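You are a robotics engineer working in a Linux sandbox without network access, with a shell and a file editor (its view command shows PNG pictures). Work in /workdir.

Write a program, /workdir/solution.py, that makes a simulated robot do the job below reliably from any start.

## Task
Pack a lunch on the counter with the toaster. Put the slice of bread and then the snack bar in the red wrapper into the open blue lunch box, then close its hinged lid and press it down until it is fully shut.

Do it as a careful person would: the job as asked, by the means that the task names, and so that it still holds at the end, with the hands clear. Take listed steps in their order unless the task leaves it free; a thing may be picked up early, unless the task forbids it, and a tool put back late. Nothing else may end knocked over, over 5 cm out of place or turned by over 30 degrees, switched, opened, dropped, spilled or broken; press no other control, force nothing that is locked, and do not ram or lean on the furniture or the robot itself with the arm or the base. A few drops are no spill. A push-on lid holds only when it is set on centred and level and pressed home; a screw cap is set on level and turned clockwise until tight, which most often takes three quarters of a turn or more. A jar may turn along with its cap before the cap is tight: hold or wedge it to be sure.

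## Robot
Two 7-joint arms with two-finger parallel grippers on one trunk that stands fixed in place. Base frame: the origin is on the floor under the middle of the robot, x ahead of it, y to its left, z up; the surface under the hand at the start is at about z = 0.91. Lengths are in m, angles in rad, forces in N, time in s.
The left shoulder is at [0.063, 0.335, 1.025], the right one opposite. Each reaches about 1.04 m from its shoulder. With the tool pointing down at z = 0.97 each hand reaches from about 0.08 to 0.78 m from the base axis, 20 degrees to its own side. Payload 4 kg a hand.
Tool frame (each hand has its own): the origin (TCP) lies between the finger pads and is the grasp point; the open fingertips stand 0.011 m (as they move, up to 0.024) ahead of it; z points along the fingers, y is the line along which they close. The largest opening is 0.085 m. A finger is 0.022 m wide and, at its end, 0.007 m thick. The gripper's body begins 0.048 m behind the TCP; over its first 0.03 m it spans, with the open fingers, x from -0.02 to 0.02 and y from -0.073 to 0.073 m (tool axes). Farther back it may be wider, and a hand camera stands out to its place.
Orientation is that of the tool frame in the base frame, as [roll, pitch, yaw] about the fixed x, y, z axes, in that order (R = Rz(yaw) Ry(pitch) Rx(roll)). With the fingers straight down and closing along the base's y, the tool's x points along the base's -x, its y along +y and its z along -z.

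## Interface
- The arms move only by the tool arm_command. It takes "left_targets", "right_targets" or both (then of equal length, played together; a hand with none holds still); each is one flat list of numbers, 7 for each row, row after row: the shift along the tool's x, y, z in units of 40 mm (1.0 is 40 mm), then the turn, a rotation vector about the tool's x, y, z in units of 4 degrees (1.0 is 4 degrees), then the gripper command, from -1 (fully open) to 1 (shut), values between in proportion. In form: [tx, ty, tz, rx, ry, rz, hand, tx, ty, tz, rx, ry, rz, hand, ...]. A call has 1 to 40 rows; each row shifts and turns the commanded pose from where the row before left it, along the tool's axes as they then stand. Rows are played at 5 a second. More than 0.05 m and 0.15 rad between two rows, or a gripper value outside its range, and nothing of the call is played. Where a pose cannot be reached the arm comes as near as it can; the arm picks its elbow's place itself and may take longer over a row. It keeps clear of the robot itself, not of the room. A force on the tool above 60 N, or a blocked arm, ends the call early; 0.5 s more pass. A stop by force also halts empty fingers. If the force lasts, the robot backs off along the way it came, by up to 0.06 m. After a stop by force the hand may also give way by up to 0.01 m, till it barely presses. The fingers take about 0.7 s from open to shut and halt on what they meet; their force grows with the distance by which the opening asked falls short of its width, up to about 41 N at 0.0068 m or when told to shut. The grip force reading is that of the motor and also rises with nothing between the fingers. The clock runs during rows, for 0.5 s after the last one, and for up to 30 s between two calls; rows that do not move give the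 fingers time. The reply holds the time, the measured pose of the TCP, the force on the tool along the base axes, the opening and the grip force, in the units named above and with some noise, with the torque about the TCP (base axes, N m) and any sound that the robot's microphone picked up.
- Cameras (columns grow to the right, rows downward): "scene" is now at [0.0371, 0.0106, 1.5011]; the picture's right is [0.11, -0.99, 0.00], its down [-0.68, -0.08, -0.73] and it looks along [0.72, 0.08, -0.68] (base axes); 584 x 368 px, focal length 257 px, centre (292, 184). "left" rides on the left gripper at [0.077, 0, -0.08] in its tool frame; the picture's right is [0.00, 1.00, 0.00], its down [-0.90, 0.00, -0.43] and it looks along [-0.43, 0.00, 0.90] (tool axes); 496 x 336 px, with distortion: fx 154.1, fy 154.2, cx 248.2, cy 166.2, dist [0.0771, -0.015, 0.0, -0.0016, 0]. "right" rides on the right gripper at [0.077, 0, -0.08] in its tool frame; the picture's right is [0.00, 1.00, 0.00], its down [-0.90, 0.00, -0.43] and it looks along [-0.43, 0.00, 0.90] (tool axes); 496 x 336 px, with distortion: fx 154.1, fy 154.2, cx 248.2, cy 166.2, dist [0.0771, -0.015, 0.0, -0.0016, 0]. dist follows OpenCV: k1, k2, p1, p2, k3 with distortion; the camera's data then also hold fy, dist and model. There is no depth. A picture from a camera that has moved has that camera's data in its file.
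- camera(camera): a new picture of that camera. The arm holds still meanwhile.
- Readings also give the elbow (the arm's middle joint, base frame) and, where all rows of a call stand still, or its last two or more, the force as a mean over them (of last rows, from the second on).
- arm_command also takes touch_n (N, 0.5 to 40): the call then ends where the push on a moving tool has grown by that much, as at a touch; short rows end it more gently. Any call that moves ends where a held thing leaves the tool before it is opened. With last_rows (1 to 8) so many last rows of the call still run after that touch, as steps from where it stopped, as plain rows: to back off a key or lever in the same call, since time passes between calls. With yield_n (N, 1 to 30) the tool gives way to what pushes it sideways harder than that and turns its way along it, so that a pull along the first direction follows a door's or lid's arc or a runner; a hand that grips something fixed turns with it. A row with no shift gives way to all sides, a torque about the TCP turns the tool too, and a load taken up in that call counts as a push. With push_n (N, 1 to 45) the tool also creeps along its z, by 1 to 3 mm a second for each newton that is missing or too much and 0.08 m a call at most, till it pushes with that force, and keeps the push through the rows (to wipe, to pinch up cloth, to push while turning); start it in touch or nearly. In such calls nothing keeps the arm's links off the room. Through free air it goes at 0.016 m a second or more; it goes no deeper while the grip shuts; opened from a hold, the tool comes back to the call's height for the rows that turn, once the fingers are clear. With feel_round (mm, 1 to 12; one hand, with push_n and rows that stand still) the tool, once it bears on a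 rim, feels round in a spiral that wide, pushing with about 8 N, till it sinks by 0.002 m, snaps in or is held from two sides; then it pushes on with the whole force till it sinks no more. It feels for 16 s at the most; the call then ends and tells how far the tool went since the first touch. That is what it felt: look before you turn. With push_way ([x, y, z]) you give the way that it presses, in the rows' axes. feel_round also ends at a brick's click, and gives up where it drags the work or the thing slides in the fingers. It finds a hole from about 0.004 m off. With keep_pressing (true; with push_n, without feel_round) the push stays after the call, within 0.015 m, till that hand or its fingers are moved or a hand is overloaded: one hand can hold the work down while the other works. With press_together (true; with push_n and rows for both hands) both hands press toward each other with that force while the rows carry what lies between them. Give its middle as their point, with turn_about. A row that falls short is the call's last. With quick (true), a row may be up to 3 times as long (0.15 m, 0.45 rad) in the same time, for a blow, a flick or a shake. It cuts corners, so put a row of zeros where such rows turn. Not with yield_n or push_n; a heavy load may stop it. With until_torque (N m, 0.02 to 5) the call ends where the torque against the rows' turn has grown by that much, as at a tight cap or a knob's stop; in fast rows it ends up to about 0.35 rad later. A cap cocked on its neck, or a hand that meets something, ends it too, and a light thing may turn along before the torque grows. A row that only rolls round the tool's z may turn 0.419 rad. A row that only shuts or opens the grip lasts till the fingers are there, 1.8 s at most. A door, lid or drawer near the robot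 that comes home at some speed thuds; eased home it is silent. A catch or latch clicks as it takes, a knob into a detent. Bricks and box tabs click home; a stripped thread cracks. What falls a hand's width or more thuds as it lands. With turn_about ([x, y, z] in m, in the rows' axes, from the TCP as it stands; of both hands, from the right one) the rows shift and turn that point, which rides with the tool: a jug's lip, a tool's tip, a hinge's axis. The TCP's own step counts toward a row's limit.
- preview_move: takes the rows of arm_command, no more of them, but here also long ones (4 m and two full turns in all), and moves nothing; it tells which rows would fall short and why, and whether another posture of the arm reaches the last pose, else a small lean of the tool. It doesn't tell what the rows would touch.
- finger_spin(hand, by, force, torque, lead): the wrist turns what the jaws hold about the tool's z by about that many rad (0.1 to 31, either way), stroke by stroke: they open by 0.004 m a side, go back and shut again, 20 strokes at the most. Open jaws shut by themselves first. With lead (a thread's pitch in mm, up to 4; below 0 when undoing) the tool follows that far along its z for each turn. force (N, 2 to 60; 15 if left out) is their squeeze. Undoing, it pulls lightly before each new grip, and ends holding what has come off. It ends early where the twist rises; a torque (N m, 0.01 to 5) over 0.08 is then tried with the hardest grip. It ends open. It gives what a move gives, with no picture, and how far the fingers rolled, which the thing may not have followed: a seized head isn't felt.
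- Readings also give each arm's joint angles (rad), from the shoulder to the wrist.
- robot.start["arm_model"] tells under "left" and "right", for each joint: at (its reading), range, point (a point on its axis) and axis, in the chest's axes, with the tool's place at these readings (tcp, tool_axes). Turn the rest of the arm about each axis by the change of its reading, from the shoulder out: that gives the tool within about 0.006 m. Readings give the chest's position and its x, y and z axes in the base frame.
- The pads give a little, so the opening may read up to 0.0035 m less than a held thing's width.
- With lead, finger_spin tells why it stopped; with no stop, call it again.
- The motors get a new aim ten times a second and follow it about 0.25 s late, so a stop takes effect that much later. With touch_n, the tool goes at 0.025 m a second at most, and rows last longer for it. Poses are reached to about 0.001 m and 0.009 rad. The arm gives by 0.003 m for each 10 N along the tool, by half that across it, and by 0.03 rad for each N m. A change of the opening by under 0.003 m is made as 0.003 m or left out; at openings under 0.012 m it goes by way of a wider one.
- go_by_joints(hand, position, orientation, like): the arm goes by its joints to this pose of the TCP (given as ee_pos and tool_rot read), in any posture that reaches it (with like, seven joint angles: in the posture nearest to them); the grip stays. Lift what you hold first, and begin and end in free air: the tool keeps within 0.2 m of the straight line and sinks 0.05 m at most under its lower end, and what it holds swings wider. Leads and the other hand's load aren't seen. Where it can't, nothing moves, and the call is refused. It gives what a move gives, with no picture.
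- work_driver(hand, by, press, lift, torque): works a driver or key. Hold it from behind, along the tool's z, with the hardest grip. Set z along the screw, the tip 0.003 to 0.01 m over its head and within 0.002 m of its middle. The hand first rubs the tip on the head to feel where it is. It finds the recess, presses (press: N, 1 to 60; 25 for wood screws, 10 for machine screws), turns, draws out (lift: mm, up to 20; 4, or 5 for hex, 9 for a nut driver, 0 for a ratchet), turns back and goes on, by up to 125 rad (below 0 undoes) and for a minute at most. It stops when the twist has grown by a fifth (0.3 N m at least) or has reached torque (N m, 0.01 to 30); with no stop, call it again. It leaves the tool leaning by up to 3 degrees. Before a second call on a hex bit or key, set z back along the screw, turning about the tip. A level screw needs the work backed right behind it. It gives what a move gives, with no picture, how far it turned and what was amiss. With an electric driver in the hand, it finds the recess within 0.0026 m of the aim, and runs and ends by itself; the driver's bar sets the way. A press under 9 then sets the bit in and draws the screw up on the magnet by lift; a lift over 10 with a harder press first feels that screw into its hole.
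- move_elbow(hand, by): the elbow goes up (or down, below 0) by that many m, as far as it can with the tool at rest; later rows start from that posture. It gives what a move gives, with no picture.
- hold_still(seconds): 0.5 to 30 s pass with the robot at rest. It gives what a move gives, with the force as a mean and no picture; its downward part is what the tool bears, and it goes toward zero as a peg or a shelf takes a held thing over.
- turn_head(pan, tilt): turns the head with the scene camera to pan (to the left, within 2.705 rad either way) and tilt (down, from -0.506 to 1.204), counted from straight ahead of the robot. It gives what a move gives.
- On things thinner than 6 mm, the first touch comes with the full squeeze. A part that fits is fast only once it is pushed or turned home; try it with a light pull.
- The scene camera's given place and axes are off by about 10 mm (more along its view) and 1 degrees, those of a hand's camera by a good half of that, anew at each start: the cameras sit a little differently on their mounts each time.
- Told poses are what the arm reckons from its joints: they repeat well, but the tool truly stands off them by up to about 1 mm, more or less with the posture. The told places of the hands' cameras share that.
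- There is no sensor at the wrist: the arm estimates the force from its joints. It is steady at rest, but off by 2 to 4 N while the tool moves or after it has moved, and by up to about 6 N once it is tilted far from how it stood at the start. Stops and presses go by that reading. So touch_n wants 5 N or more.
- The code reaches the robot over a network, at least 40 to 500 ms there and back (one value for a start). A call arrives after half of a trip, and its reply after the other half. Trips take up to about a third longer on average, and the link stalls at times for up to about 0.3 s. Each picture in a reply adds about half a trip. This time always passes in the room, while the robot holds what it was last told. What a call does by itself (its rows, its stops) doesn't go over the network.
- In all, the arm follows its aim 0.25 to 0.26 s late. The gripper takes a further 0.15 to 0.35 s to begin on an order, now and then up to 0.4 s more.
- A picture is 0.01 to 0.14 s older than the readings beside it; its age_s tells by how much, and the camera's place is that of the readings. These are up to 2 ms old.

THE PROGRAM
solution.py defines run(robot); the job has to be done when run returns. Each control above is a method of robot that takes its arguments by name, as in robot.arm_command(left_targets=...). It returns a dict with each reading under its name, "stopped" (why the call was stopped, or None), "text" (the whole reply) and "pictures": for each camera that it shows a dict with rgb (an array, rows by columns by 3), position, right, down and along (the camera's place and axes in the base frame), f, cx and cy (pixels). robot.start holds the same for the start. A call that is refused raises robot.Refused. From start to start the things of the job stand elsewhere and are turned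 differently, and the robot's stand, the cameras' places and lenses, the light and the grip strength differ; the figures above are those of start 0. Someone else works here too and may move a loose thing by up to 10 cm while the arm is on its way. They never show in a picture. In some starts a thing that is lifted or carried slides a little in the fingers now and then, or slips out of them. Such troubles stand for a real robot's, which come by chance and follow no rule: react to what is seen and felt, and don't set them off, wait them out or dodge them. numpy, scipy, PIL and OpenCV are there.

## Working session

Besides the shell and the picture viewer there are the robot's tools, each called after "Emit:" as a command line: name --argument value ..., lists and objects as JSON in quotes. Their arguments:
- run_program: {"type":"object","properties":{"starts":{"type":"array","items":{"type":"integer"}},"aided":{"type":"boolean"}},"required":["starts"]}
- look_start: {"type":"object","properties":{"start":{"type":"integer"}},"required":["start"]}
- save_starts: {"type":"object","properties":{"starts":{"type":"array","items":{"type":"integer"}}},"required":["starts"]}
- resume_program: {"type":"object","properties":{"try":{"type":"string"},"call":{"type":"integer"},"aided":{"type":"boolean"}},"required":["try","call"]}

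Start 0 reads:
clock: 0.0
left_ee_pos: [0.3476, 0.1434, 1.2075]
left_tool_rot: [3.141, 0.0, 3.142]
left_wrist_force: [0.0, 0.0, 0.0]
left_ft_torque: [0.0, 0.0, 0.0]
left_width: 0.0853
left_grasp_force: 0.1
left_joint angles: [0.485, 0.091, -0.098, 1.244, 0.009, 1.805, 2.56]
left_elbow: [0.0958, 0.3169, 1.4439]
right_ee_pos: [0.3468, -0.1456, 1.2072]
right_tool_rot: [3.141, 0.0, 3.141]
right_wrist_force: [0.0, 0.0, 0.0]
right_ft_torque: [0.0, 0.0, 0.0]
right_width: 0.0853
right_grasp_force: 0.1
right_joint angles: [0.562, 0.084, -0.007, 1.253, 0.0, 1.805, 2.573]
right_elbow: [0.093, -0.316, 1.4442]
chest position: [0.0, -0.0, 1.0248]
chest axes: [[1.0, -0.0002, 0.0], [0.0002, 1.0, 0.0], [0.0, 0.0, 1.0]]
head pan, tilt: [0.113, 0.754]
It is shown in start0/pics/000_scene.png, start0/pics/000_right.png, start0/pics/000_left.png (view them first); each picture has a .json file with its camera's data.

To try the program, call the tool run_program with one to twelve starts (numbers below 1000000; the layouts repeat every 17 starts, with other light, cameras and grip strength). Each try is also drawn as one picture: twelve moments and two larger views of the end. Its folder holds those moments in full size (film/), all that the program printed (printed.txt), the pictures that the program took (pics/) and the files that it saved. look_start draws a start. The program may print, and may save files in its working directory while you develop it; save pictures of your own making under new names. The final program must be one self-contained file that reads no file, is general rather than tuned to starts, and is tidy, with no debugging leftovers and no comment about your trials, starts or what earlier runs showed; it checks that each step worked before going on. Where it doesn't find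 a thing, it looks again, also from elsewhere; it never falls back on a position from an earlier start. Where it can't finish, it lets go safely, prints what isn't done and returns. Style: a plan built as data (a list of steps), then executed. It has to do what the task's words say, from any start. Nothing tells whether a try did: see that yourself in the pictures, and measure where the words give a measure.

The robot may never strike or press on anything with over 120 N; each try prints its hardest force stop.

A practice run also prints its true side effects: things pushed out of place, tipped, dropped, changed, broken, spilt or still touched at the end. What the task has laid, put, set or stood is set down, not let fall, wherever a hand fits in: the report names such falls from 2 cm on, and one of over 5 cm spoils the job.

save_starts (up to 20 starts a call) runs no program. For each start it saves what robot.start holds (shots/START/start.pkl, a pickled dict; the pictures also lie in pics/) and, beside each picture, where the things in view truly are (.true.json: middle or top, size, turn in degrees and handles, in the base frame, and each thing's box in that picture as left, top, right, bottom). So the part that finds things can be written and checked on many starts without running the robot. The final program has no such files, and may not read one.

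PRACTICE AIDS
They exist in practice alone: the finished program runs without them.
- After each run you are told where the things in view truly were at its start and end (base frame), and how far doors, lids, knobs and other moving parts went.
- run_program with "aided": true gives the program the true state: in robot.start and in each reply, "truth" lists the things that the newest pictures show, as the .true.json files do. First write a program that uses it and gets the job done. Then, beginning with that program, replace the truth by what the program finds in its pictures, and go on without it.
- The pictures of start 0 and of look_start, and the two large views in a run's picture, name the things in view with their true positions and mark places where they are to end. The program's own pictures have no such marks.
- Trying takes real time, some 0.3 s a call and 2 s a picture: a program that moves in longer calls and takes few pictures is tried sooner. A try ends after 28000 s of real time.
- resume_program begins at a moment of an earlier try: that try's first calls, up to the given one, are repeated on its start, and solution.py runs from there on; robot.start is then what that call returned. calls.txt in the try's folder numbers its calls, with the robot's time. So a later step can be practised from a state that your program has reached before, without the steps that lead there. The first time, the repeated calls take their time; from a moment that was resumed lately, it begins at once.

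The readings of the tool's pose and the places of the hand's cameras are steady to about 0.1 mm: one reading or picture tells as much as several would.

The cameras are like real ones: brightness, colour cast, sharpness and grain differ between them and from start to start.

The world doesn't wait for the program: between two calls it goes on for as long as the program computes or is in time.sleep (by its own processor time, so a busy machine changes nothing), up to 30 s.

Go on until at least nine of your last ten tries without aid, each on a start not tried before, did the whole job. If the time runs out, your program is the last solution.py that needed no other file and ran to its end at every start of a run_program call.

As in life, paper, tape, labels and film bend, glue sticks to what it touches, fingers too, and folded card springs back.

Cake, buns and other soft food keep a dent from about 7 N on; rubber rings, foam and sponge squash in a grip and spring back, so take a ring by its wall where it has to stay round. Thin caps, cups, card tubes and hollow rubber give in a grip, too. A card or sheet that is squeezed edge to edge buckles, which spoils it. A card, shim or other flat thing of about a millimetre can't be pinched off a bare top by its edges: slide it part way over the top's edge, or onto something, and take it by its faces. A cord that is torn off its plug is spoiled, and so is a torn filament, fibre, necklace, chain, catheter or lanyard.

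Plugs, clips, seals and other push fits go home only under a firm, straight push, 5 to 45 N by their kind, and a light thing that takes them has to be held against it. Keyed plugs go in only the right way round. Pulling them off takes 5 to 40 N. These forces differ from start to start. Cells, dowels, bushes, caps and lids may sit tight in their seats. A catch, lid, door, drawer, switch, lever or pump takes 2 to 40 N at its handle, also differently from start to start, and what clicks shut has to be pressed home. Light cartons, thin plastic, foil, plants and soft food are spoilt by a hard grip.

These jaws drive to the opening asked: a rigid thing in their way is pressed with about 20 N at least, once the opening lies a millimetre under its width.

```bash
cd /workdir; ls -laR . | head -50; cat start0/pics/*.json; nproc; python3 -c "import cv2, scipy, numpy; print(cv2.__version__, scipy.__version__, numpy.__version__)"
```

```text
.:
total 16
drwxr-xr-x  4 agent agent 4096 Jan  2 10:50 .
drwxr-xr-x 22 root  root  4096 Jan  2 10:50 ..
drwxr-xr-x  2 agent agent 4096 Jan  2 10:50 pics
drwxr-xr-x  3 agent agent 4096 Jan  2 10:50 start0

./pics:
total 8
drwxr-xr-x 2 agent agent 4096 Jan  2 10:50 .
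drwxr-xr-x 4 agent agent 4096 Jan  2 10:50 ..

./start0:
total 12
drwxr-xr-x 3 agent agent 4096 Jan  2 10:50 .
drwxr-xr-x 4 agent agent 4096 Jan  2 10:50 ..
drwxr-xr-x 2 agent agent 4096 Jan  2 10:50 pics

./start0/pics:
total 912
drwxr-xr-x 2 agent agent   4096 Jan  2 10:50 .
drwxr-xr-x 3 agent agent   4096 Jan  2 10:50 ..
-rw-r--r-- 1 agent agent    271 Jan  1  1970 000_left.json
-rw-r--r-- 1 agent agent 242179 Jan  1  1970 000_left.png
-rw-r--r-- 1 agent agent    273 Jan  1  1970 000_right.json
-rw-r--r-- 1 agent agent 254150 Jan  1  1970 000_right.png
-rw-r--r-- 1 agent agent    196 Jan  1  1970 000_scene.json
-rw-r--r-- 1 agent agent 408812 Jan  1  1970 000_scene.png
{"position": [0.2709, 0.1438, 1.288], "right": [0.0014, 1.0, -0.0003], "down": [0.9021, -0.0011, 0.4316], "along": [0.4316, -0.0008, -0.9021], "f": 154.1, "cx": 248.2, "cy": 166.2, "fy": 154.2, "dist": [0.0771, -0.015, 0.0, -0.0016, 0], "model": "radial", "age_s": 0.038}{"position": [0.2701, -0.1455, 1.2868], "right": [0.0016, 1.0, -0.0002], "down": [0.9023, -0.0014, 0.4312], "along": [0.4312, -0.0008, -0.9023], "f": 154.1, "cx": 248.2, "cy": 166.2, "fy": 154.2, "dist": [0.0771, -0.015, 0.0, -0.0016, 0], "model": "radial", "age_s": 0.035}{"position": [0.0371, 0.0106, 1.5011], "right": [0.1136, -0.9935, 0.0], "down": [-0.68, -0.0777, -0.7291], "along": [0.7243, 0.0828, -0.6845], "f": 256.9, "cx": 292.0, "cy": 184.0, "age_s": 0.018}2
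4.12.0 1.16.1 2.3.5
```

View /workdir/start0/pics/000_scene.png

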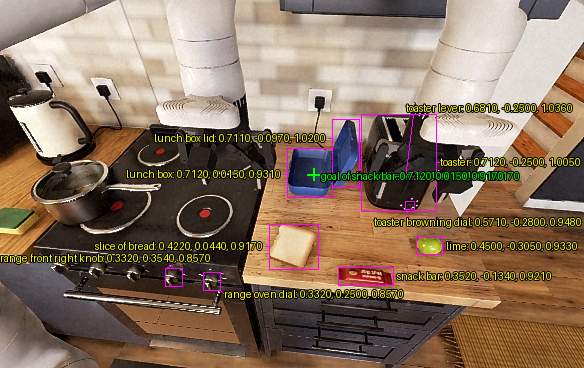

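View /workdir/start0/pics/000_right.png

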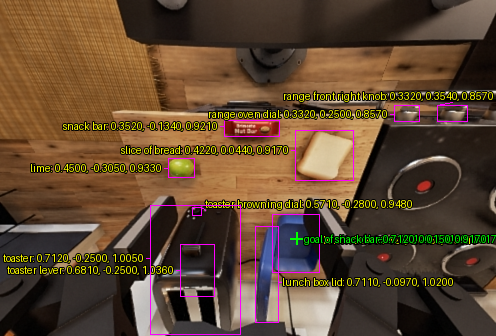

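View /workdir/start0/pics/000_left.png

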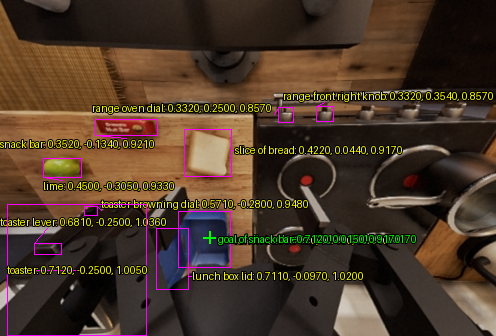

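Emit:
save_starts --starts '[0,1,2,3,4,5,6,7,8,9,10,11,12,13,14,15,16]'

```text
shots/0: start.pkl, pics/000_scene.true.json, pics/000_right.true.json, pics/000_left.true.json
shots/1: start.pkl, pics/000_scene.true.json, pics/000_right.true.json, pics/000_left.true.json
shots/2: start.pkl, pics/000_scene.true.json, pics/000_right.true.json, pics/000_left.true.json
shots/3: start.pkl, pics/000_scene.true.json, pics/000_right.true.json, pics/000_left.true.json
shots/4: start.pkl, pics/000_scene.true.json, pics/000_right.true.json, pics/000_left.true.json
shots/5: start.pkl, pics/000_scene.true.json, pics/000_right.true.json, pics/000_left.true.json
shots/6: start.pkl, pics/000_scene.true.json, pics/000_right.true.json, pics/000_left.true.json
shots/7: start.pkl, pics/000_scene.true.json, pics/000_right.true.json, pics/000_left.true.json
shots/8: start.pkl, pics/000_scene.true.json, pics/000_right.true.json, pics/000_left.true.json
shots/9: start.pkl, pics/000_scene.true.json, pics/000_right.true.json, pics/000_left.true.json
shots/10: start.pkl, pics/000_scene.true.json, pics/000_right.true.json, pics/000_left.true.json
shots/11: start.pkl, pics/000_scene.true.json, pics/000_right.true.json, pics/000_left.true.json
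shots/12: start.pkl, pics/000_scene.true.json, pics/000_right.true.json, pics/000_left.true.json
shots/13: start.pkl, pics/000_scene.true.json, pics/000_right.true.json, pics/000_left.true.json
shots/14: start.pkl, pics/000_scene.true.json, pics/000_right.true.json, pics/000_left.true.json
shots/15: start.pkl, pics/000_scene.true.json, pics/000_right.true.json, pics/000_left.true.json
shots/16: start.pkl, pics/000_scene.true.json, pics/000_right.true.json, pics/000_left.true.json
```

```bash
cd /workdir; ls shots/0 shots/0/pics; cat shots/0/pics/000_scene.true.json; echo; python3 -c "
import pickle
d=pickle.load(open('shots/0/start.pkl','rb'))
for k,v in d.items():
    if k=='pictures':
        for c,p in v.items(): print(c,{kk:(vv if kk!='rgb' else vv.shape) for kk,vv in p.items()})
    else: print(k, repr(v)[:3000])
"
```

```text
shots/0:
pics
start.pkl

shots/0/pics:
000_left.json
000_left.png
000_left.true.json
000_right.json
000_right.png
000_right.true.json
000_scene.json
000_scene.png
000_scene.true.json
{"time_s": 0.0, "things": [{"name": "slice of bread", "centre": [0.422, 0.044, 0.917], "corners": [[0.482, 0.077, 0.917], [0.382, 0.1, 0.921], [0.361, 0.013, 0.92], [0.453, -0.017, 0.92]], "top_z": 0.923, "box": [269, 224, 318, 269]}, {"name": "lunch box", "centre": [0.712, 0.015, 0.931], "size": [0.21, 0.138, 0.043], "yaw": 180.0, "tilt": 0, "foot_top_z": [0.91, 0.953], "box": [287, 148, 332, 197]}, {"name": "snack bar", "centre": [0.352, -0.134, 0.921], "size": [0.125, 0.034, 0.021], "yaw": 90.0, "tilt": 0, "foot_top_z": [0.91, 0.931], "box": [338, 267, 393, 285]}, {"name": "lunch box lid", "centre": [0.711, -0.097, 1.02], "handles": [[0.711, -0.099, 1.091]], "moves": "turns", "axis": [1.0, -0.01, 0.0], "pivot": [0.712, -0.056, 0.954], "now": 105.0, "shut_open":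 [0.0, 105.0], "box": [332, 119, 359, 187]}, {"name": "lime", "centre": [0.45, -0.305, 0.933], "size": [0.059, 0.048, 0.046], "yaw": -90.0, "tilt": 0, "foot_top_z": [0.91, 0.956], "box": [416, 236, 442, 254]}, {"name": "range oven dial", "centre": [0.332, 0.25, 0.857], "handles": [[0.332, 0.25, 0.857]], "moves": "turns", "axis": [1.0, 0.0, 0.0], "pivot": [0.346, 0.25, 0.857], "now": 0.0, "shut_open": [0.0, 260.0], "box": [203, 272, 220, 290]}, {"name": "toaster browning dial", "centre": [0.571, -0.28, 0.948], "handles": [[0.571, -0.28, 0.948]], "moves": "turns", "axis": [1.0, 0.0, 0.0], "pivot": [0.577, -0.28, 0.948], "now": 100.0, "shut_open": [0.0, 250.0], "box": [405, 201, 414, 209]}, {"name": "toaster lever", "centre": [0.681, -0.25, 1.036], "handles": [[0.562, -0.25, 1.073]], "moves": "slides", "axis": [0.0, 0.0, -1.0], "now": -0.0, "shut_open": [0.0, 0.076], "box": [406, 171, 421, 179]}, {"name": "range front right knob", "centre": [0.332, 0.354, 0.857], "handles": [[0.332, 0.354, 0.857]], "moves": "turns", "axis": [-1.0, 0.0, 0.0], "pivot": [0.346, 0.354, 0.857], "now": 180.0, "shut_open": [180.0, 0.0], "box": [165, 268, 182, 286]}, {"name": "toaster", "centre": [0.712, -0.25, 1.005], "size": [0.17, 0.27, 0.19], "yaw": -90.0, "tilt": 0, "foot_top_z": [0.91, 1.1], "box": [361, 114, 436, 211]}]}
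stopped None
text 'clock: 0.0\nleft_ee_pos: [0.3476, 0.1434, 1.2075]\nleft_tool_rot: [3.141, 0.0, 3.142]\nleft_wrist_force: [0.0, 0.0, 0.0]\nleft_ft_torque: [0.0, 0.0, 0.0]\nleft_width: 0.0853\nleft_grasp_force: 0.1\nleft_joint angles: [0.485, 0.091, -0.098, 1.244, 0.009, 1.805, 2.56]\nleft_elbow: [0.0958, 0.3169, 1.4439]\nright_ee_pos: [0.3468, -0.1456, 1.2072]\nright_tool_rot: [3.141, 0.0, 3.141]\nright_wrist_force: [0.0, 0.0, 0.0]\nright_ft_torque: [0.0, 0.0, 0.0]\nright_width: 0.0853\nright_grasp_force: 0.1\nright_joint angles: [0.562, 0.084, -0.007, 1.253, 0.0, 1.805, 2.573]\nright_elbow: [0.093, -0.316, 1.4442]\nchest position: [0.0, -0.0, 1.0248]\nchest axes: [[1.0, -0.0002, 0.0], [0.0002, 1.0, 0.0], [0.0, 0.0, 1.0]]\nhead pan, tilt: [0.113, 0.754]'
clock 0.0
left_ee_pos [0.3476, 0.1434, 1.2075]
left_tool_rot [3.141, 0.0, 3.142]
left_wrist_force [0.0, 0.0, 0.0]
left_ft_torque [0.0, 0.0, 0.0]
left_width 0.0853
left_grasp_force 0.1
left_joint angles [0.485, 0.091, -0.098, 1.244, 0.009, 1.805, 2.56]
left_elbow [0.0958, 0.3169, 1.4439]
right_ee_pos [0.3468, -0.1456, 1.2072]
right_tool_rot [3.141, 0.0, 3.141]
right_wrist_force [0.0, 0.0, 0.0]
right_ft_torque [0.0, 0.0, 0.0]
right_width 0.0853
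right_grasp_force 0.1
right_joint angles [0.562, 0.084, -0.007, 1.253, 0.0, 1.805, 2.573]
right_elbow [0.093, -0.316, 1.4442]
chest position [0.0, -0.0, 1.0248]
chest axes [[1.0, -0.0002, 0.0], [0.0002, 1.0, 0.0], [0.0, 0.0, 1.0]]
head pan, tilt [0.113, 0.754]
scene {'position': array([0.0371, 0.0106, 1.5011]), 'right': array([ 0.1136, -0.9935,  0.    ]), 'down': array([-0.68  , -0.0777, -0.7291]), 'along': array([ 0.7243,  0.0828, -0.6845]), 'f': 256.9, 'cx': 292.0, 'cy': 184.0, 'age_s': 0.018, 'rgb': (368, 584, 3)}
right {'position': array([ 0.2701, -0.1455,  1.2868]), 'right': array([ 1.6e-03,  1.0e+00, -2.0e-04]), 'down': array([ 0.9023, -0.0014,  0.4312]), 'along': array([ 4.312e-01, -8.000e-04, -9.023e-01]), 'f': 154.1, 'cx': 248.2, 'cy': 166.2, 'fy': 154.2, 'dist': array([ 0.0771, -0.015 ,  0.    , -0.0016,  0.    ]), 'model': 'radial', 'age_s': 0.035, 'rgb': (336, 496, 3)}
left {'position': array([0.2709, 0.1438, 1.288 ]), 'right': array([ 1.4e-03,  1.0e+00, -3.0e-04]), 'down': array([ 0.9021, -0.0011,  0.4316]), 'along': array([ 4.316e-01, -8.000e-04, -9.021e-01]), 'f': 154.1, 'cx': 248.2, 'cy': 166.2, 'fy': 154.2, 'dist': array([ 0.0771, -0.015 ,  0.    , -0.0016,  0.    ]), 'model': 'radial', 'age_s': 0.038, 'rgb': (336, 496, 3)}
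arm_model {'left': {'at': [0.48607, 0.09146, -0.09809, 1.24512, 0.00925, 1.80502, 2.5604], 'range': [[-3.05433, 3.05433], [-2.19911, 2.19911], [-3.05433, 3.05433], [0.03491, 2.53073], [-3.05433, 3.05433], [-2.04204, 2.04204], [-3.05433, 3.05433]], 'point': [[0.06, 0.33, -0.1284], [0.0625, 0.3348, 0.0], [0.0825, 0.3314, 0.2095], [0.0959, 0.3171, 0.4191], [0.2618, 0.2004, 0.4676], [0.3478, 0.1437, 0.4922], [0.3478, 0.1435, 0.3247]], 'axis': [[0.0, 0.0, -1.0], [0.4671, 0.8842, 0.0], [0.0807, -0.0427, 0.9958], [0.5511, 0.8344, -0.0089], [0.8127, -0.5343, 0.2324], [0.5493, 0.8356, 0.0001], [0.0003, -0.0001, -1.0]], 'slides': [False, False, False, False, False, False, False], 'tcp': [0.3478, 0.1435, 0.1827], 'tool_axes': [[-1.0, 0.0004, -0.0003], [0.0004, 1.0, -0.0001], [0.0003, -0.0001, -1.0]]}, 'right': {'at': [0.5613, 0.0843, -0.00681, 1.25297, 0.00035, 1.80467, 2.57314], 'range': [[-3.05433, 3.05433], [-2.19911, 2.19911], [-3.05433, 3.05433], [0.03491, 2.53073], [-3.05433, 3.05433], [-2.04204, 2.04204], [-3.05433, 3.05433]], 'point': [[0.06, -0.33, -0.1284], [0.0629, -0.3345, 0.0], [0.0812, -0.3305, 0.2096], [0.0928, -0.3157, 0.4193], [0.2603, -0.2013, 0.4675], [0.3471, -0.1457, 0.492], [0.347, -0.1456, 0.3246]], 'axis': [[0.0, 0.0, 1.0], [-0.5322, 0.8466, 0.0], [-0.0713, -0.0448, -0.9965], [-0.538, 0.843, 0.0006], [-0.8201, -0.5232, -0.2315], [-0.5379, 0.843, 0.0002], [0.0003, 0.0, 1.0]], 'slides': [False, False, False, False, False, False, False], 'tcp': [0.3469, -0.1456, 0.1825], 'tool_axes': [[-1.0, 0.0006, 0.0003], [0.0006, 1.0, 0.0], [-0.0003, 0.0, -1.0]]}}
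```

```bash
cd /workdir; mkdir -p my; python3 -c "
import pickle, cv2, numpy as np
ims=[]
for s in range(17):
    d=pickle.load(open(f'shots/{s}/start.pkl','rb'))
    im=d['pictures']['scene']['rgb'][:,:,::-1].copy()
    cv2.putText(im,str(s),(5,25),0,0.9,(0,255,0),2)
    ims.append(im)
ims.append(ims[0]*0)
for k in range(2):
    g=np.vstack([np.hstack(ims[k*9+i*3:k*9+i*3+3]) for i in range(3)])
    cv2.imwrite(f'my/grid{k}.png',g)
"
```

```text
(no output)
```

View /workdir/my/grid0.png

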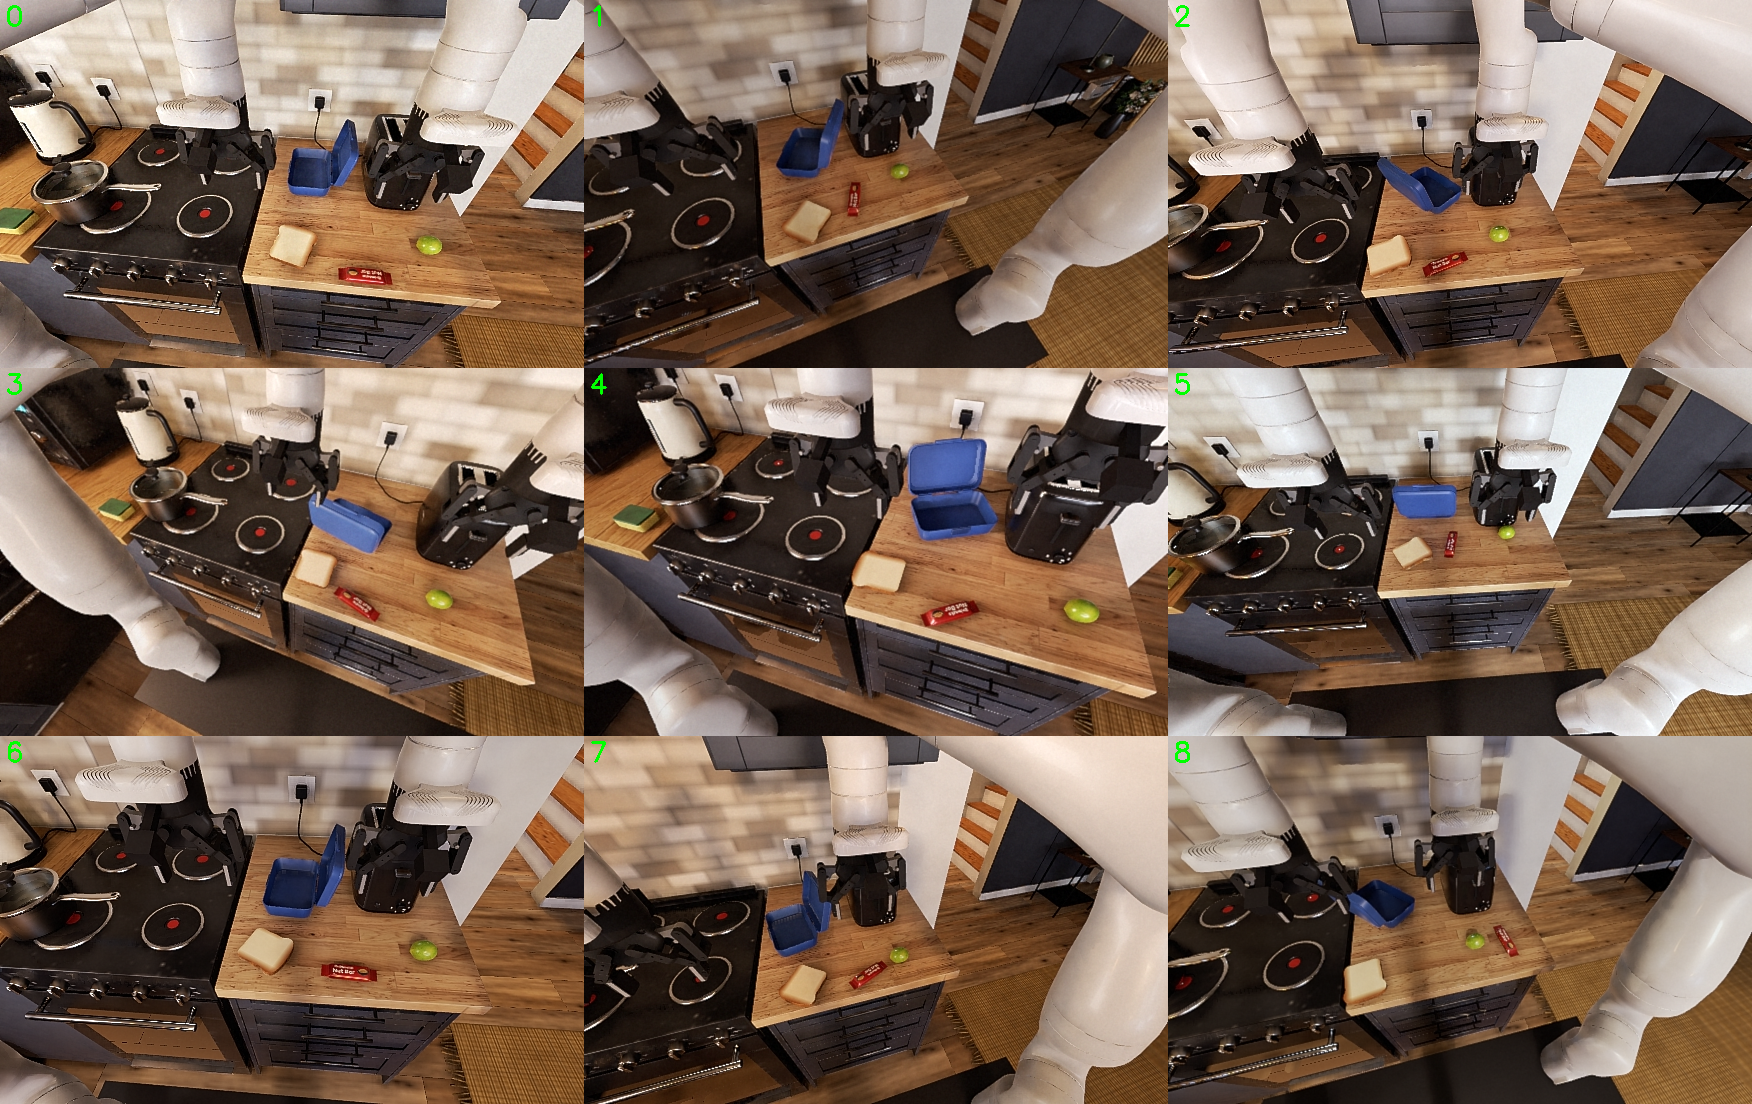

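View /workdir/my/grid1.png

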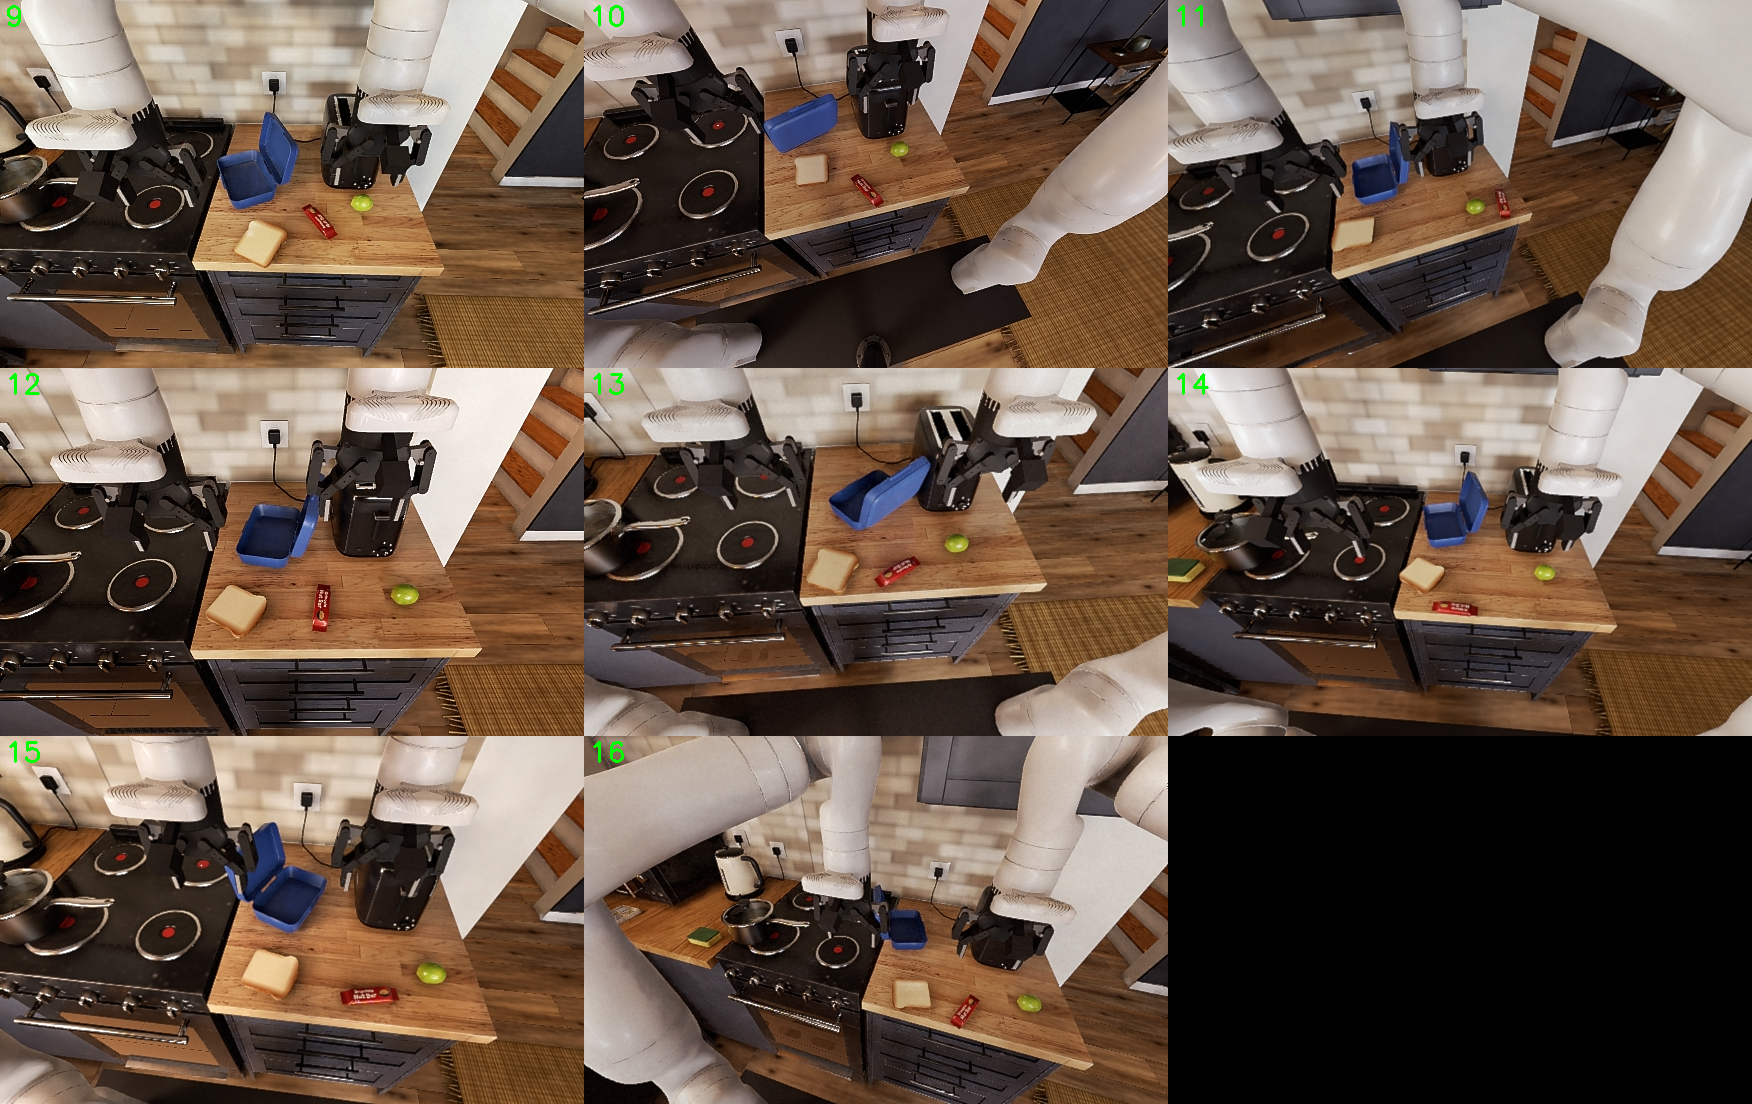

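```bash
cd /workdir; cat > my/tr.py <<'E'
import json, pickle, numpy as np
def truth(s):
    T={}
    for c in ('left','right','scene'):
        for t in json.load(open(f'/workdir/shots/{s}/pics/000_{c}.true.json'))['things']:
            T[t['name']]=t
    return T
def start(s):
    return pickle.load(open(f'/workdir/shots/{s}/start.pkl','rb'))
E
python3 -c "
import sys; sys.path.insert(0,'my')
from tr import *
for s in range(17):
    T=truth(s); d=start(s)
    print('==',s, d['left_ee_pos'], d['right_ee_pos'], d['head pan, tilt'], d['chest position'])
    for n,t in T.items():
        if 'range' in n or 'toaster ' in n: continue
        if n=='lunch box lid': print('  lid', t['handles'], t['axis'], t['pivot'], t['now'])
        elif n=='slice of bread':
            c=np.array(t['corners']); print('  bread', t['centre'], np.round(np.linalg.norm(c-np.roll(c,1,0),axis=1),3), t['top_z'])
        else: print('  ',n,t.get('centre'),t.get('size'),t.get('yaw'))
"
```

```text
== 0 [0.3476, 0.1434, 1.2075] [0.3468, -0.1456, 1.2072] [0.113, 0.754] [0.0, -0.0, 1.0248]
  bread [0.422, 0.044, 0.917] [0.098 0.103 0.09  0.097] 0.923
   lunch box [0.712, 0.015, 0.931] [0.21, 0.138, 0.043] 180.0
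   snack bar [0.352, -0.134, 0.921] [0.125, 0.034, 0.021] 90.0
  lid [[0.711, -0.099, 1.091]] [1.0, -0.01, 0.0] [0.712, -0.056, 0.954] 105.0
   lime [0.45, -0.305, 0.933] [0.059, 0.048, 0.046] -90.0
   toaster [0.712, -0.25, 1.005] [0.17, 0.27, 0.19] -90.0
== 1 [0.344, 0.1534, 1.2072] [0.3374, -0.1654, 1.2068] [-0.344, 0.881] [0.0002, 0.0001, 1.0248]
  bread [0.401, 0.04, 0.917] [0.089 0.096 0.098 0.102] 0.923
   lunch box [0.668, -0.002, 0.931] [0.21, 0.138, 0.043] 155.0
   snack bar [0.431, -0.105, 0.921] [0.125, 0.034, 0.021] -21.0
  lid [[0.619, -0.105, 1.091]] [0.9, -0.43, 0.0] [0.638, -0.066, 0.954] 105.0
   lime [0.478, -0.27, 0.933] [0.059, 0.048, 0.046] -90.0
   toaster [0.712, -0.25, 1.005] [0.17, 0.27, 0.19] -90.0
== 2 [0.3241, 0.1902, 1.2075] [0.3608, -0.1069, 1.2075] [-0.105, 0.723] [0.0002, 0.0, 1.0248]
  bread [0.419, 0.149, 0.917] [0.098 0.103 0.089 0.097] 0.923
   lunch box [0.672, 0.028, 0.931] [0.21, 0.138, 0.043] 41.0
   snack bar [0.376, -0.009, 0.921] [0.125, 0.034, 0.021] -72.0
  lid [[0.597, 0.113, 1.091]] [-0.75, -0.66, 0.0] [0.625, 0.081, 0.954] 105.0
   lime [0.45, -0.174, 0.933] [0.059, 0.048, 0.046] -90.0
   toaster [0.712, -0.2, 1.005] [0.17, 0.27, 0.19] -90.0
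== 3 [0.3451, 0.1501, 1.2077] [0.3419, -0.1575, 1.2067] [0.353, 0.939] [-0.0001, -0.0001, 1.0246]
  bread [0.386, 0.1, 0.917] [0.097 0.098 0.102 0.089] 0.923
   lunch box [0.578, 0.032, 0.931] [0.21, 0.138, 0.043] 74.0
   snack bar [0.317, -0.034, 0.921] [0.125, 0.034, 0.021] 72.0
  lid [[0.469, 0.063, 1.091]] [-0.27, -0.96, 0.0] [0.51, 0.051, 0.954] 105.0
   lime [0.4, -0.23, 0.933] [0.059, 0.048, 0.046] -90.0
   toaster [0.662, -0.25, 1.005] [0.17, 0.27, 0.19] -90.0
== 4 [0.3362, 0.1693, 1.2075] [0.3631, -0.0978, 1.2359] [0.311, 0.855] [-0.0, 0.0001, 1.0248]
  bread [0.433, 0.163, 0.917] [0.089 0.097 0.098 0.103] 0.923
   lunch box [0.662, 0.027, 0.931] [0.21, 0.138, 0.043] -64.0
   snack bar [0.372, -0.015, 0.921] [0.125, 0.034, 0.021] 123.0
  lid [[0.764, 0.077, 1.091]] [-0.44, 0.9, 0.0] [0.726, 0.058, 0.954] 105.0
   lime [0.45, -0.27, 0.933] [0.059, 0.048, 0.046] -90.0
   toaster [0.712, -0.2, 1.005] [0.17, 0.27, 0.19] -90.0
== 5 [0.3348, 0.1735, 1.2074] [0.3544, -0.128, 1.2071] [-0.075, 0.86] [0.0, -0.0001, 1.0247]
  bread [0.519, 0.112, 0.917] [0.097 0.103 0.089 0.097] 0.923
   lunch box [0.76, 0.056, 0.931] [0.21, 0.138, 0.043] 88.0
   snack bar [0.549, -0.02, 0.921] [0.125, 0.034, 0.021] -11.0
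  lid [[0.646, 0.059, 1.091]] [-0.03, -1.0, 0.0] [0.689, 0.058, 0.954] 105.0
   lime [0.58, -0.22, 0.933] [0.059, 0.048, 0.046] -90.0
== 6 [0.3365, 0.1672, 1.2315] [0.3593, -0.1116, 1.2077] [0.058, 0.843] [-0.0, 0.0, 1.0248]
  bread [0.435, 0.107, 0.917] [0.102 0.089 0.096 0.098] 0.923
   lunch box [0.65, 0.059, 0.931] [0.21, 0.138, 0.043] 176.0
   snack bar [0.384, -0.089, 0.921] [0.125, 0.034, 0.021] -93.0
  lid [[0.643, -0.055, 1.091]] [1.0, -0.06, 0.0] [0.646, -0.012, 0.954] 105.0
   lime [0.45, -0.265, 0.933] [0.059, 0.048, 0.046] -90.0
   toaster [0.712, -0.2, 1.005] [0.17, 0.27, 0.19] -90.0
== 7 [0.3097, 0.2137, 1.2073] [0.3651, -0.0917, 1.2313] [-0.267, 0.731] [-0.0001, -0.0001, 1.0248]
  bread [0.447, 0.075, 0.917] [0.089 0.097 0.098 0.102] 0.923
   lunch box [0.674, 0.104, 0.931] [0.21, 0.138, 0.043] -166.0
   snack bar [0.431, -0.113, 0.921] [0.125, 0.034, 0.021] 114.0
  lid [[0.702, -0.006, 1.091]] [0.97, 0.25, 0.0] [0.692, 0.035, 0.954] 105.0
   lime [0.467, -0.22, 0.933] [0.059, 0.048, 0.046] -90.0
== 8 [0.3414, 0.1579, 1.207] [0.3639, -0.0959, 1.2067] [-0.237, 0.846] [-0.0, 0.0, 1.0248]
  bread [0.35, 0.164, 0.917] [0.103 0.089 0.096 0.099] 0.923
   lunch box [0.631, 0.107, 0.931] [0.21, 0.138, 0.043] 43.0
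   snack bar [0.391, -0.266, 0.921] [0.125, 0.034, 0.021] -174.0
  lid [[0.553, 0.189, 1.091]] [-0.73, -0.69, 0.0] [0.582, 0.158, 0.954] 105.0
   lime [0.4, -0.167, 0.933] [0.059, 0.048, 0.046] -90.0
   toaster [0.662, -0.2, 1.005] [0.17, 0.27, 0.19] -90.0
== 9 [0.3115, 0.2106, 1.2076] [0.3636, -0.096, 1.2074] [0.023, 0.766] [-0.0, -0.0, 1.0247]
  bread [0.433, 0.098, 0.917] [0.098 0.103 0.089 0.097] 0.923
   lunch box [0.651, 0.167, 0.931] [0.21, 0.138, 0.043] -156.0
   snack bar [0.504, -0.049, 0.921] [0.125, 0.034, 0.021] 34.0
  lid [[0.697, 0.063, 1.091]] [0.91, 0.41, 0.0] [0.68, 0.102, 0.954] 105.0
   lime [0.561, -0.17, 0.933] [0.059, 0.048, 0.046] -90.0
== 10 [0.346, 0.1476, 1.2074] [0.3511, -0.1355, 1.2073] [-0.269, 1.023] [0.0002, -0.0001, 1.0249]
  bread [0.457, 0.063, 0.917] [0.098 0.103 0.088 0.097] 0.923
   lunch box [0.637, 0.087, 0.931] [0.21, 0.138, 0.043] 112.0
   snack bar [0.34, -0.083, 0.921] [0.125, 0.034, 0.021] -156.0
  lid [[0.532, 0.044, 1.091]] [0.37, -0.93, 0.0] [0.571, 0.06, 0.954] 105.0
   lime [0.455, -0.22, 0.933] [0.059, 0.048, 0.046] -90.0
   toaster [0.662, -0.2, 1.005] [0.17, 0.27, 0.19] -90.0
== 11 [0.3542, 0.1276, 1.2072] [0.3596, -0.1112, 1.2075] [-0.34, 0.796] [0.0, -0.0, 1.0247]
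  bread [0.481, 0.15, 0.917] [0.097 0.099 0.103 0.09 ] 0.923
   lunch box [0.687, 0.073, 0.931] [0.21, 0.138, 0.043] -177.0
   snack bar [0.441, -0.313, 0.921] [0.125, 0.034, 0.021] 165.0
  lid [[0.694, -0.041, 1.091]] [1.0, 0.06, 0.0] [0.691, 0.002, 0.954] 105.0
   lime [0.448, -0.22, 0.933] [0.059, 0.048, 0.046] -90.0
== 12 [0.3416, 0.1565, 1.2067] [0.3645, -0.093, 1.2393] [0.003, 0.808] [0.0001, -0.0001, 1.0249]
  bread [0.421, 0.123, 0.917] [0.102 0.089 0.097 0.098] 0.923
   lunch box [0.651, 0.058, 0.931] [0.21, 0.138, 0.043] 169.0
   snack bar [0.426, -0.067, 0.921] [0.125, 0.034, 0.021] 170.0
  lid [[0.63, -0.054, 1.091]] [0.98, -0.19, 0.0] [0.638, -0.012, 0.954] 105.0
   lime [0.45, -0.256, 0.933] [0.059, 0.048, 0.046] -90.0
   toaster [0.712, -0.2, 1.005] [0.17, 0.27, 0.19] -90.0
== 13 [0.3466, 0.1483, 1.2072] [0.3301, -0.1804, 1.2074] [-0.077, 0.937] [-0.0, -0.0002, 1.0247]
  bread [0.4, 0.082, 0.917] [0.094 0.103 0.09  0.101] 0.923
   lunch box [0.63, -0.019, 0.931] [0.21, 0.138, 0.043] 130.0
   snack bar [0.382, -0.079, 0.921] [0.125, 0.034, 0.021] 120.0
  lid [[0.544, -0.093, 1.091]] [0.65, -0.76, 0.0] [0.576, -0.065, 0.954] 105.0
   lime [0.45, -0.239, 0.933] [0.059, 0.048, 0.046] -90.0
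   toaster [0.712, -0.25, 1.005] [0.17, 0.27, 0.19] -90.0
== 14 [0.2988, 0.2285, 1.2274] [0.3594, -0.1094, 1.2075] [0.066, 0.796] [0.0002, 0.0001, 1.0248]
  bread [0.504, 0.151, 0.917] [0.103 0.089 0.097 0.098] 0.923
   lunch box [0.736, 0.11, 0.931] [0.21, 0.138, 0.043] -165.0
   snack bar [0.392, 0.042, 0.921] [0.125, 0.034, 0.021] 86.0
  lid [[0.765, 0.0, 1.091]] [0.97, 0.26, 0.0] [0.754, 0.041, 0.954] 105.0
   lime [0.531, -0.22, 0.933] [0.059, 0.048, 0.046] -90.0
== 15 [0.3409, 0.1589, 1.2074] [0.3658, -0.0884, 1.2075] [0.119, 0.871] [-0.0, -0.0, 1.0249]
  bread [0.366, 0.084, 0.917] [0.102 0.089 0.097 0.097] 0.923
   lunch box [0.598, 0.065, 0.931] [0.21, 0.138, 0.043] -23.0
   snack bar [0.333, -0.136, 0.921] [0.125, 0.034, 0.021] -79.0
  lid [[0.642, 0.17, 1.091]] [-0.92, 0.39, 0.0] [0.626, 0.13, 0.954] 105.0
   lime [0.4, -0.275, 0.933] [0.059, 0.048, 0.046] -90.0
   toaster [0.662, -0.2, 1.005] [0.17, 0.27, 0.19] -90.0
== 16 [0.341, 0.1587, 1.2074] [0.3615, -0.1029, 1.2077] [0.26, 0.67] [-0.0, -0.0002, 1.0247]
  bread [0.443, 0.023, 0.917] [0.089 0.096 0.098 0.102] 0.923
   lunch box [0.726, 0.088, 0.931] [0.21, 0.138, 0.043] 17.0
   snack bar [0.43, -0.138, 0.921] [0.125, 0.034, 0.021] -29.0
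  lid [[0.692, 0.197, 1.091]] [-0.96, -0.29, 0.0] [0.705, 0.156, 0.954] 105.0
   lime [0.5, -0.314, 0.933] [0.059, 0.048, 0.046] -90.0
```

```bash
cd /workdir; python3 -c "
import sys; sys.path.insert(0,'my')
from tr import *
import cv2
ims=[]
for s,c,n in [(4,'scene','slice of bread'),(12,'scene','slice of bread'),(15,'scene','slice of bread'),(0,'right','slice of bread'),(4,'scene','lunch box'),(12,'scene','lunch box'),(15,'scene','lunch box'),(3,'scene','lunch box')]:
    d=start(s); T={t['name']:t for t in json.load(open(f'/workdir/shots/{s}/pics/000_{c}.true.json'))['things']}
    b=T[n]['box']; cx=(b[0]+b[2])//2; cy=(b[1]+b[3])//2
    r=45 if 'bread' in n else 70
    if 'box' in n: cy-=20
    im=d['pictures'][c]['rgb'][cy-r:cy+r,cx-r:cx+r,::-1]
    ims.append(cv2.resize(im,(400,400),interpolation=cv2.INTER_CUBIC))
cv2.imwrite('my/z.png',np.vstack([np.hstack(ims[:4]),np.hstack(ims[4:])]))
"
```

```text
(no output)
```

View /workdir/my/z.png

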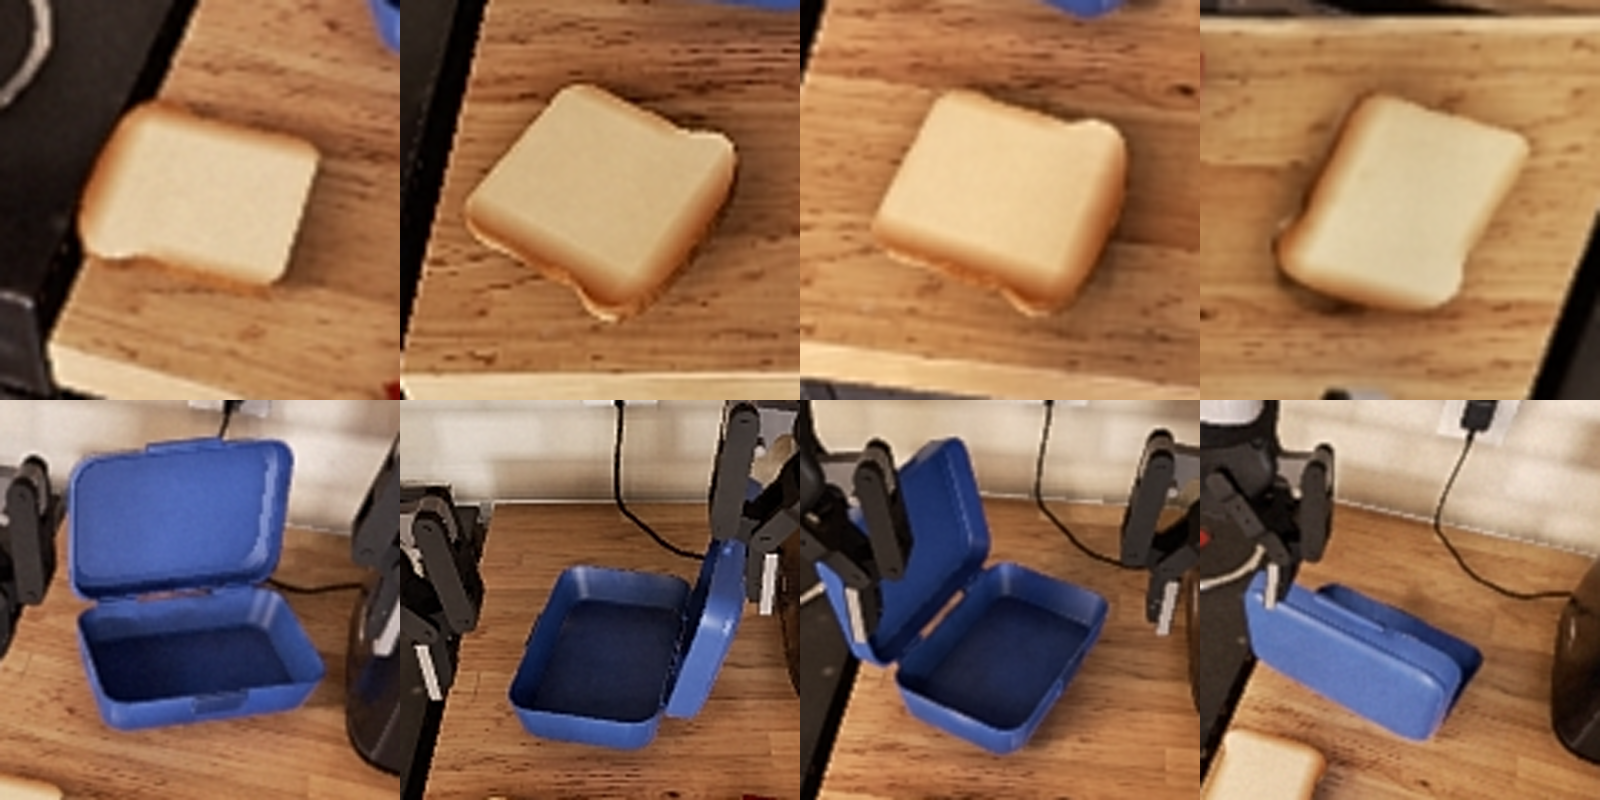

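```bash
cd /workdir; cat > my/lib.py <<'E'
import numpy as np, cv2, pickle, json
from scipy.spatial.transform import Rotation as Rot
np.set_printoptions(precision=4, suppress=True, linewidth=160)
def unit(v):
    v=np.asarray(v,float); return v/np.linalg.norm(v)
def frame(z,y):
    z=unit(z); y=np.asarray(y,float); y=unit(y-z*(y@z)); return np.column_stack([np.cross(y,z),y,z])
def down(yaw=0.0):
    return frame([0,0,-1],[-np.sin(yaw),np.cos(yaw),0])
class Bot:
    def __init__(s,robot):
        s.r=robot; s.last=robot.start; s.grip={h:1-2*min(robot.start[h+'_width'],0.085)/0.085 for h in('left','right')}; s.n=0
    def pose(s,h):
        return np.array(s.last[h+'_ee_pos']), Rot.from_euler('xyz',s.last[h+'_tool_rot']).as_matrix()
    def rows(s,h,way,step=0.03,turn=0.12,width=None):
        p,R=s.pose(h); out=[]
        if width is not None: s.grip[h]=float(np.clip(1-2*width/0.085,-1,1))
        for q,Q in way:
            q=np.array(q,float); Q=R if Q is None else Q
            rv=Rot.from_matrix(R.T@Q).as_rotvec()
            n=max(1,int(np.ceil(max(np.linalg.norm(q-p)/step,np.linalg.norm(rv)/turn))))
            for i in range(n):
                Ri=R@Rot.from_rotvec(rv*i/n).as_matrix()
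                out.append([*(Ri.T@(q-p)/n/0.04),*(rv/n/np.radians(4)),s.grip[h]])
            p,R=q,Q
        return out
    def play(s,h,rows,tag='',**kw):
        for i in range(0,len(rows),40):
            s.last=s.r.arm_command(**{h+'_targets':[float(x) for r in rows[i:i+40] for x in r]},**kw)
            if s.last['stopped']: break
        s.show(h,tag)
        return s.last
    def show(s,h,tag=''):
        L=s.last
        print(tag,h,'t',L['clock'],L[h+'_ee_pos'],L[h+'_tool_rot'],'F',L[h+'_wrist_force'],'w',L[h+'_width'],L[h+'_grasp_force'],'stop',L['stopped'], [l for l in L['text'].split('\n') if 'sound' in l.lower() or 'hear' in l.lower()])
    def move(s,h,p,R=None,step=0.03,turn=0.12,width=None,tag='',**kw):
        return s.play(h,s.rows(h,[(p,R)],step,turn,width),tag,**kw)
    def path(s,h,way,step=0.03,turn=0.12,width=None,tag='',**kw):
        return s.play(h,s.rows(h,way,step,turn,width),tag,**kw)
    def jaws(s,h,width,n=4,tag='jaws'):
        s.grip[h]=float(np.clip(1-2*width/0.085,-1,1))
        return s.play(h,[[0]*6+[s.grip[h]]]*n,tag)
    def pic(s,c,name=None):
        r=s.r.camera(camera=c); P=r['pictures'][c]
        if 'left_ee_pos' in r: s.last=r
        if name:
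            pickle.dump({k:v for k,v in r.items()},open(name+'.pkl','wb'))
        s.truth={t['name']:t for t in r.get('truth',[])} if isinstance(r.get('truth'),list) else r.get('truth')
        return P
E
cat > my/e1.py <<'E'
def run(robot):
    B=Bot(robot)
    print(type(robot.start['truth']), str(robot.start['truth'])[:300])
    T=robot.start['truth']
    T={t['name']:t for t in (T if isinstance(T,list) else T['things'])}
    b=np.array(T['slice of bread']['centre'])
    # camera straight down over the bread
    tilt=Rot.from_euler('y',25.5,degrees=True).as_matrix()
    R=tilt@down()
    cam=np.array([0.077,0,-0.08])
    B.move('right',[0.35,-0.35,1.2])
    r=B.move('left',b+[0,0,0.16]-R@cam,R)
    print(r.keys()); print(r['text'])
    B.pic('left','bread_top')
    B.pic('scene','sc1')
    B.move('left',b+[0,0,0.06],down())
    B.pic('left','bread_2')
    B.pic('scene','sc2')
    B.pic('right','r2')
    c=np.array(T['lunch box']['centre'])
    B.move('left',b+[0,0,0.25],down())
    B.move('left',c+[-0.03,0,0.32]-R@cam,R)
    B.pic('left','box_top')
    B.move('left',c+[-0.15,0,0.22],down())
    B.pic('left','box_2')
    B.pic('scene','sc3')
E
cat my/lib.py my/e1.py > solution.py
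```

```text
(no output)
```

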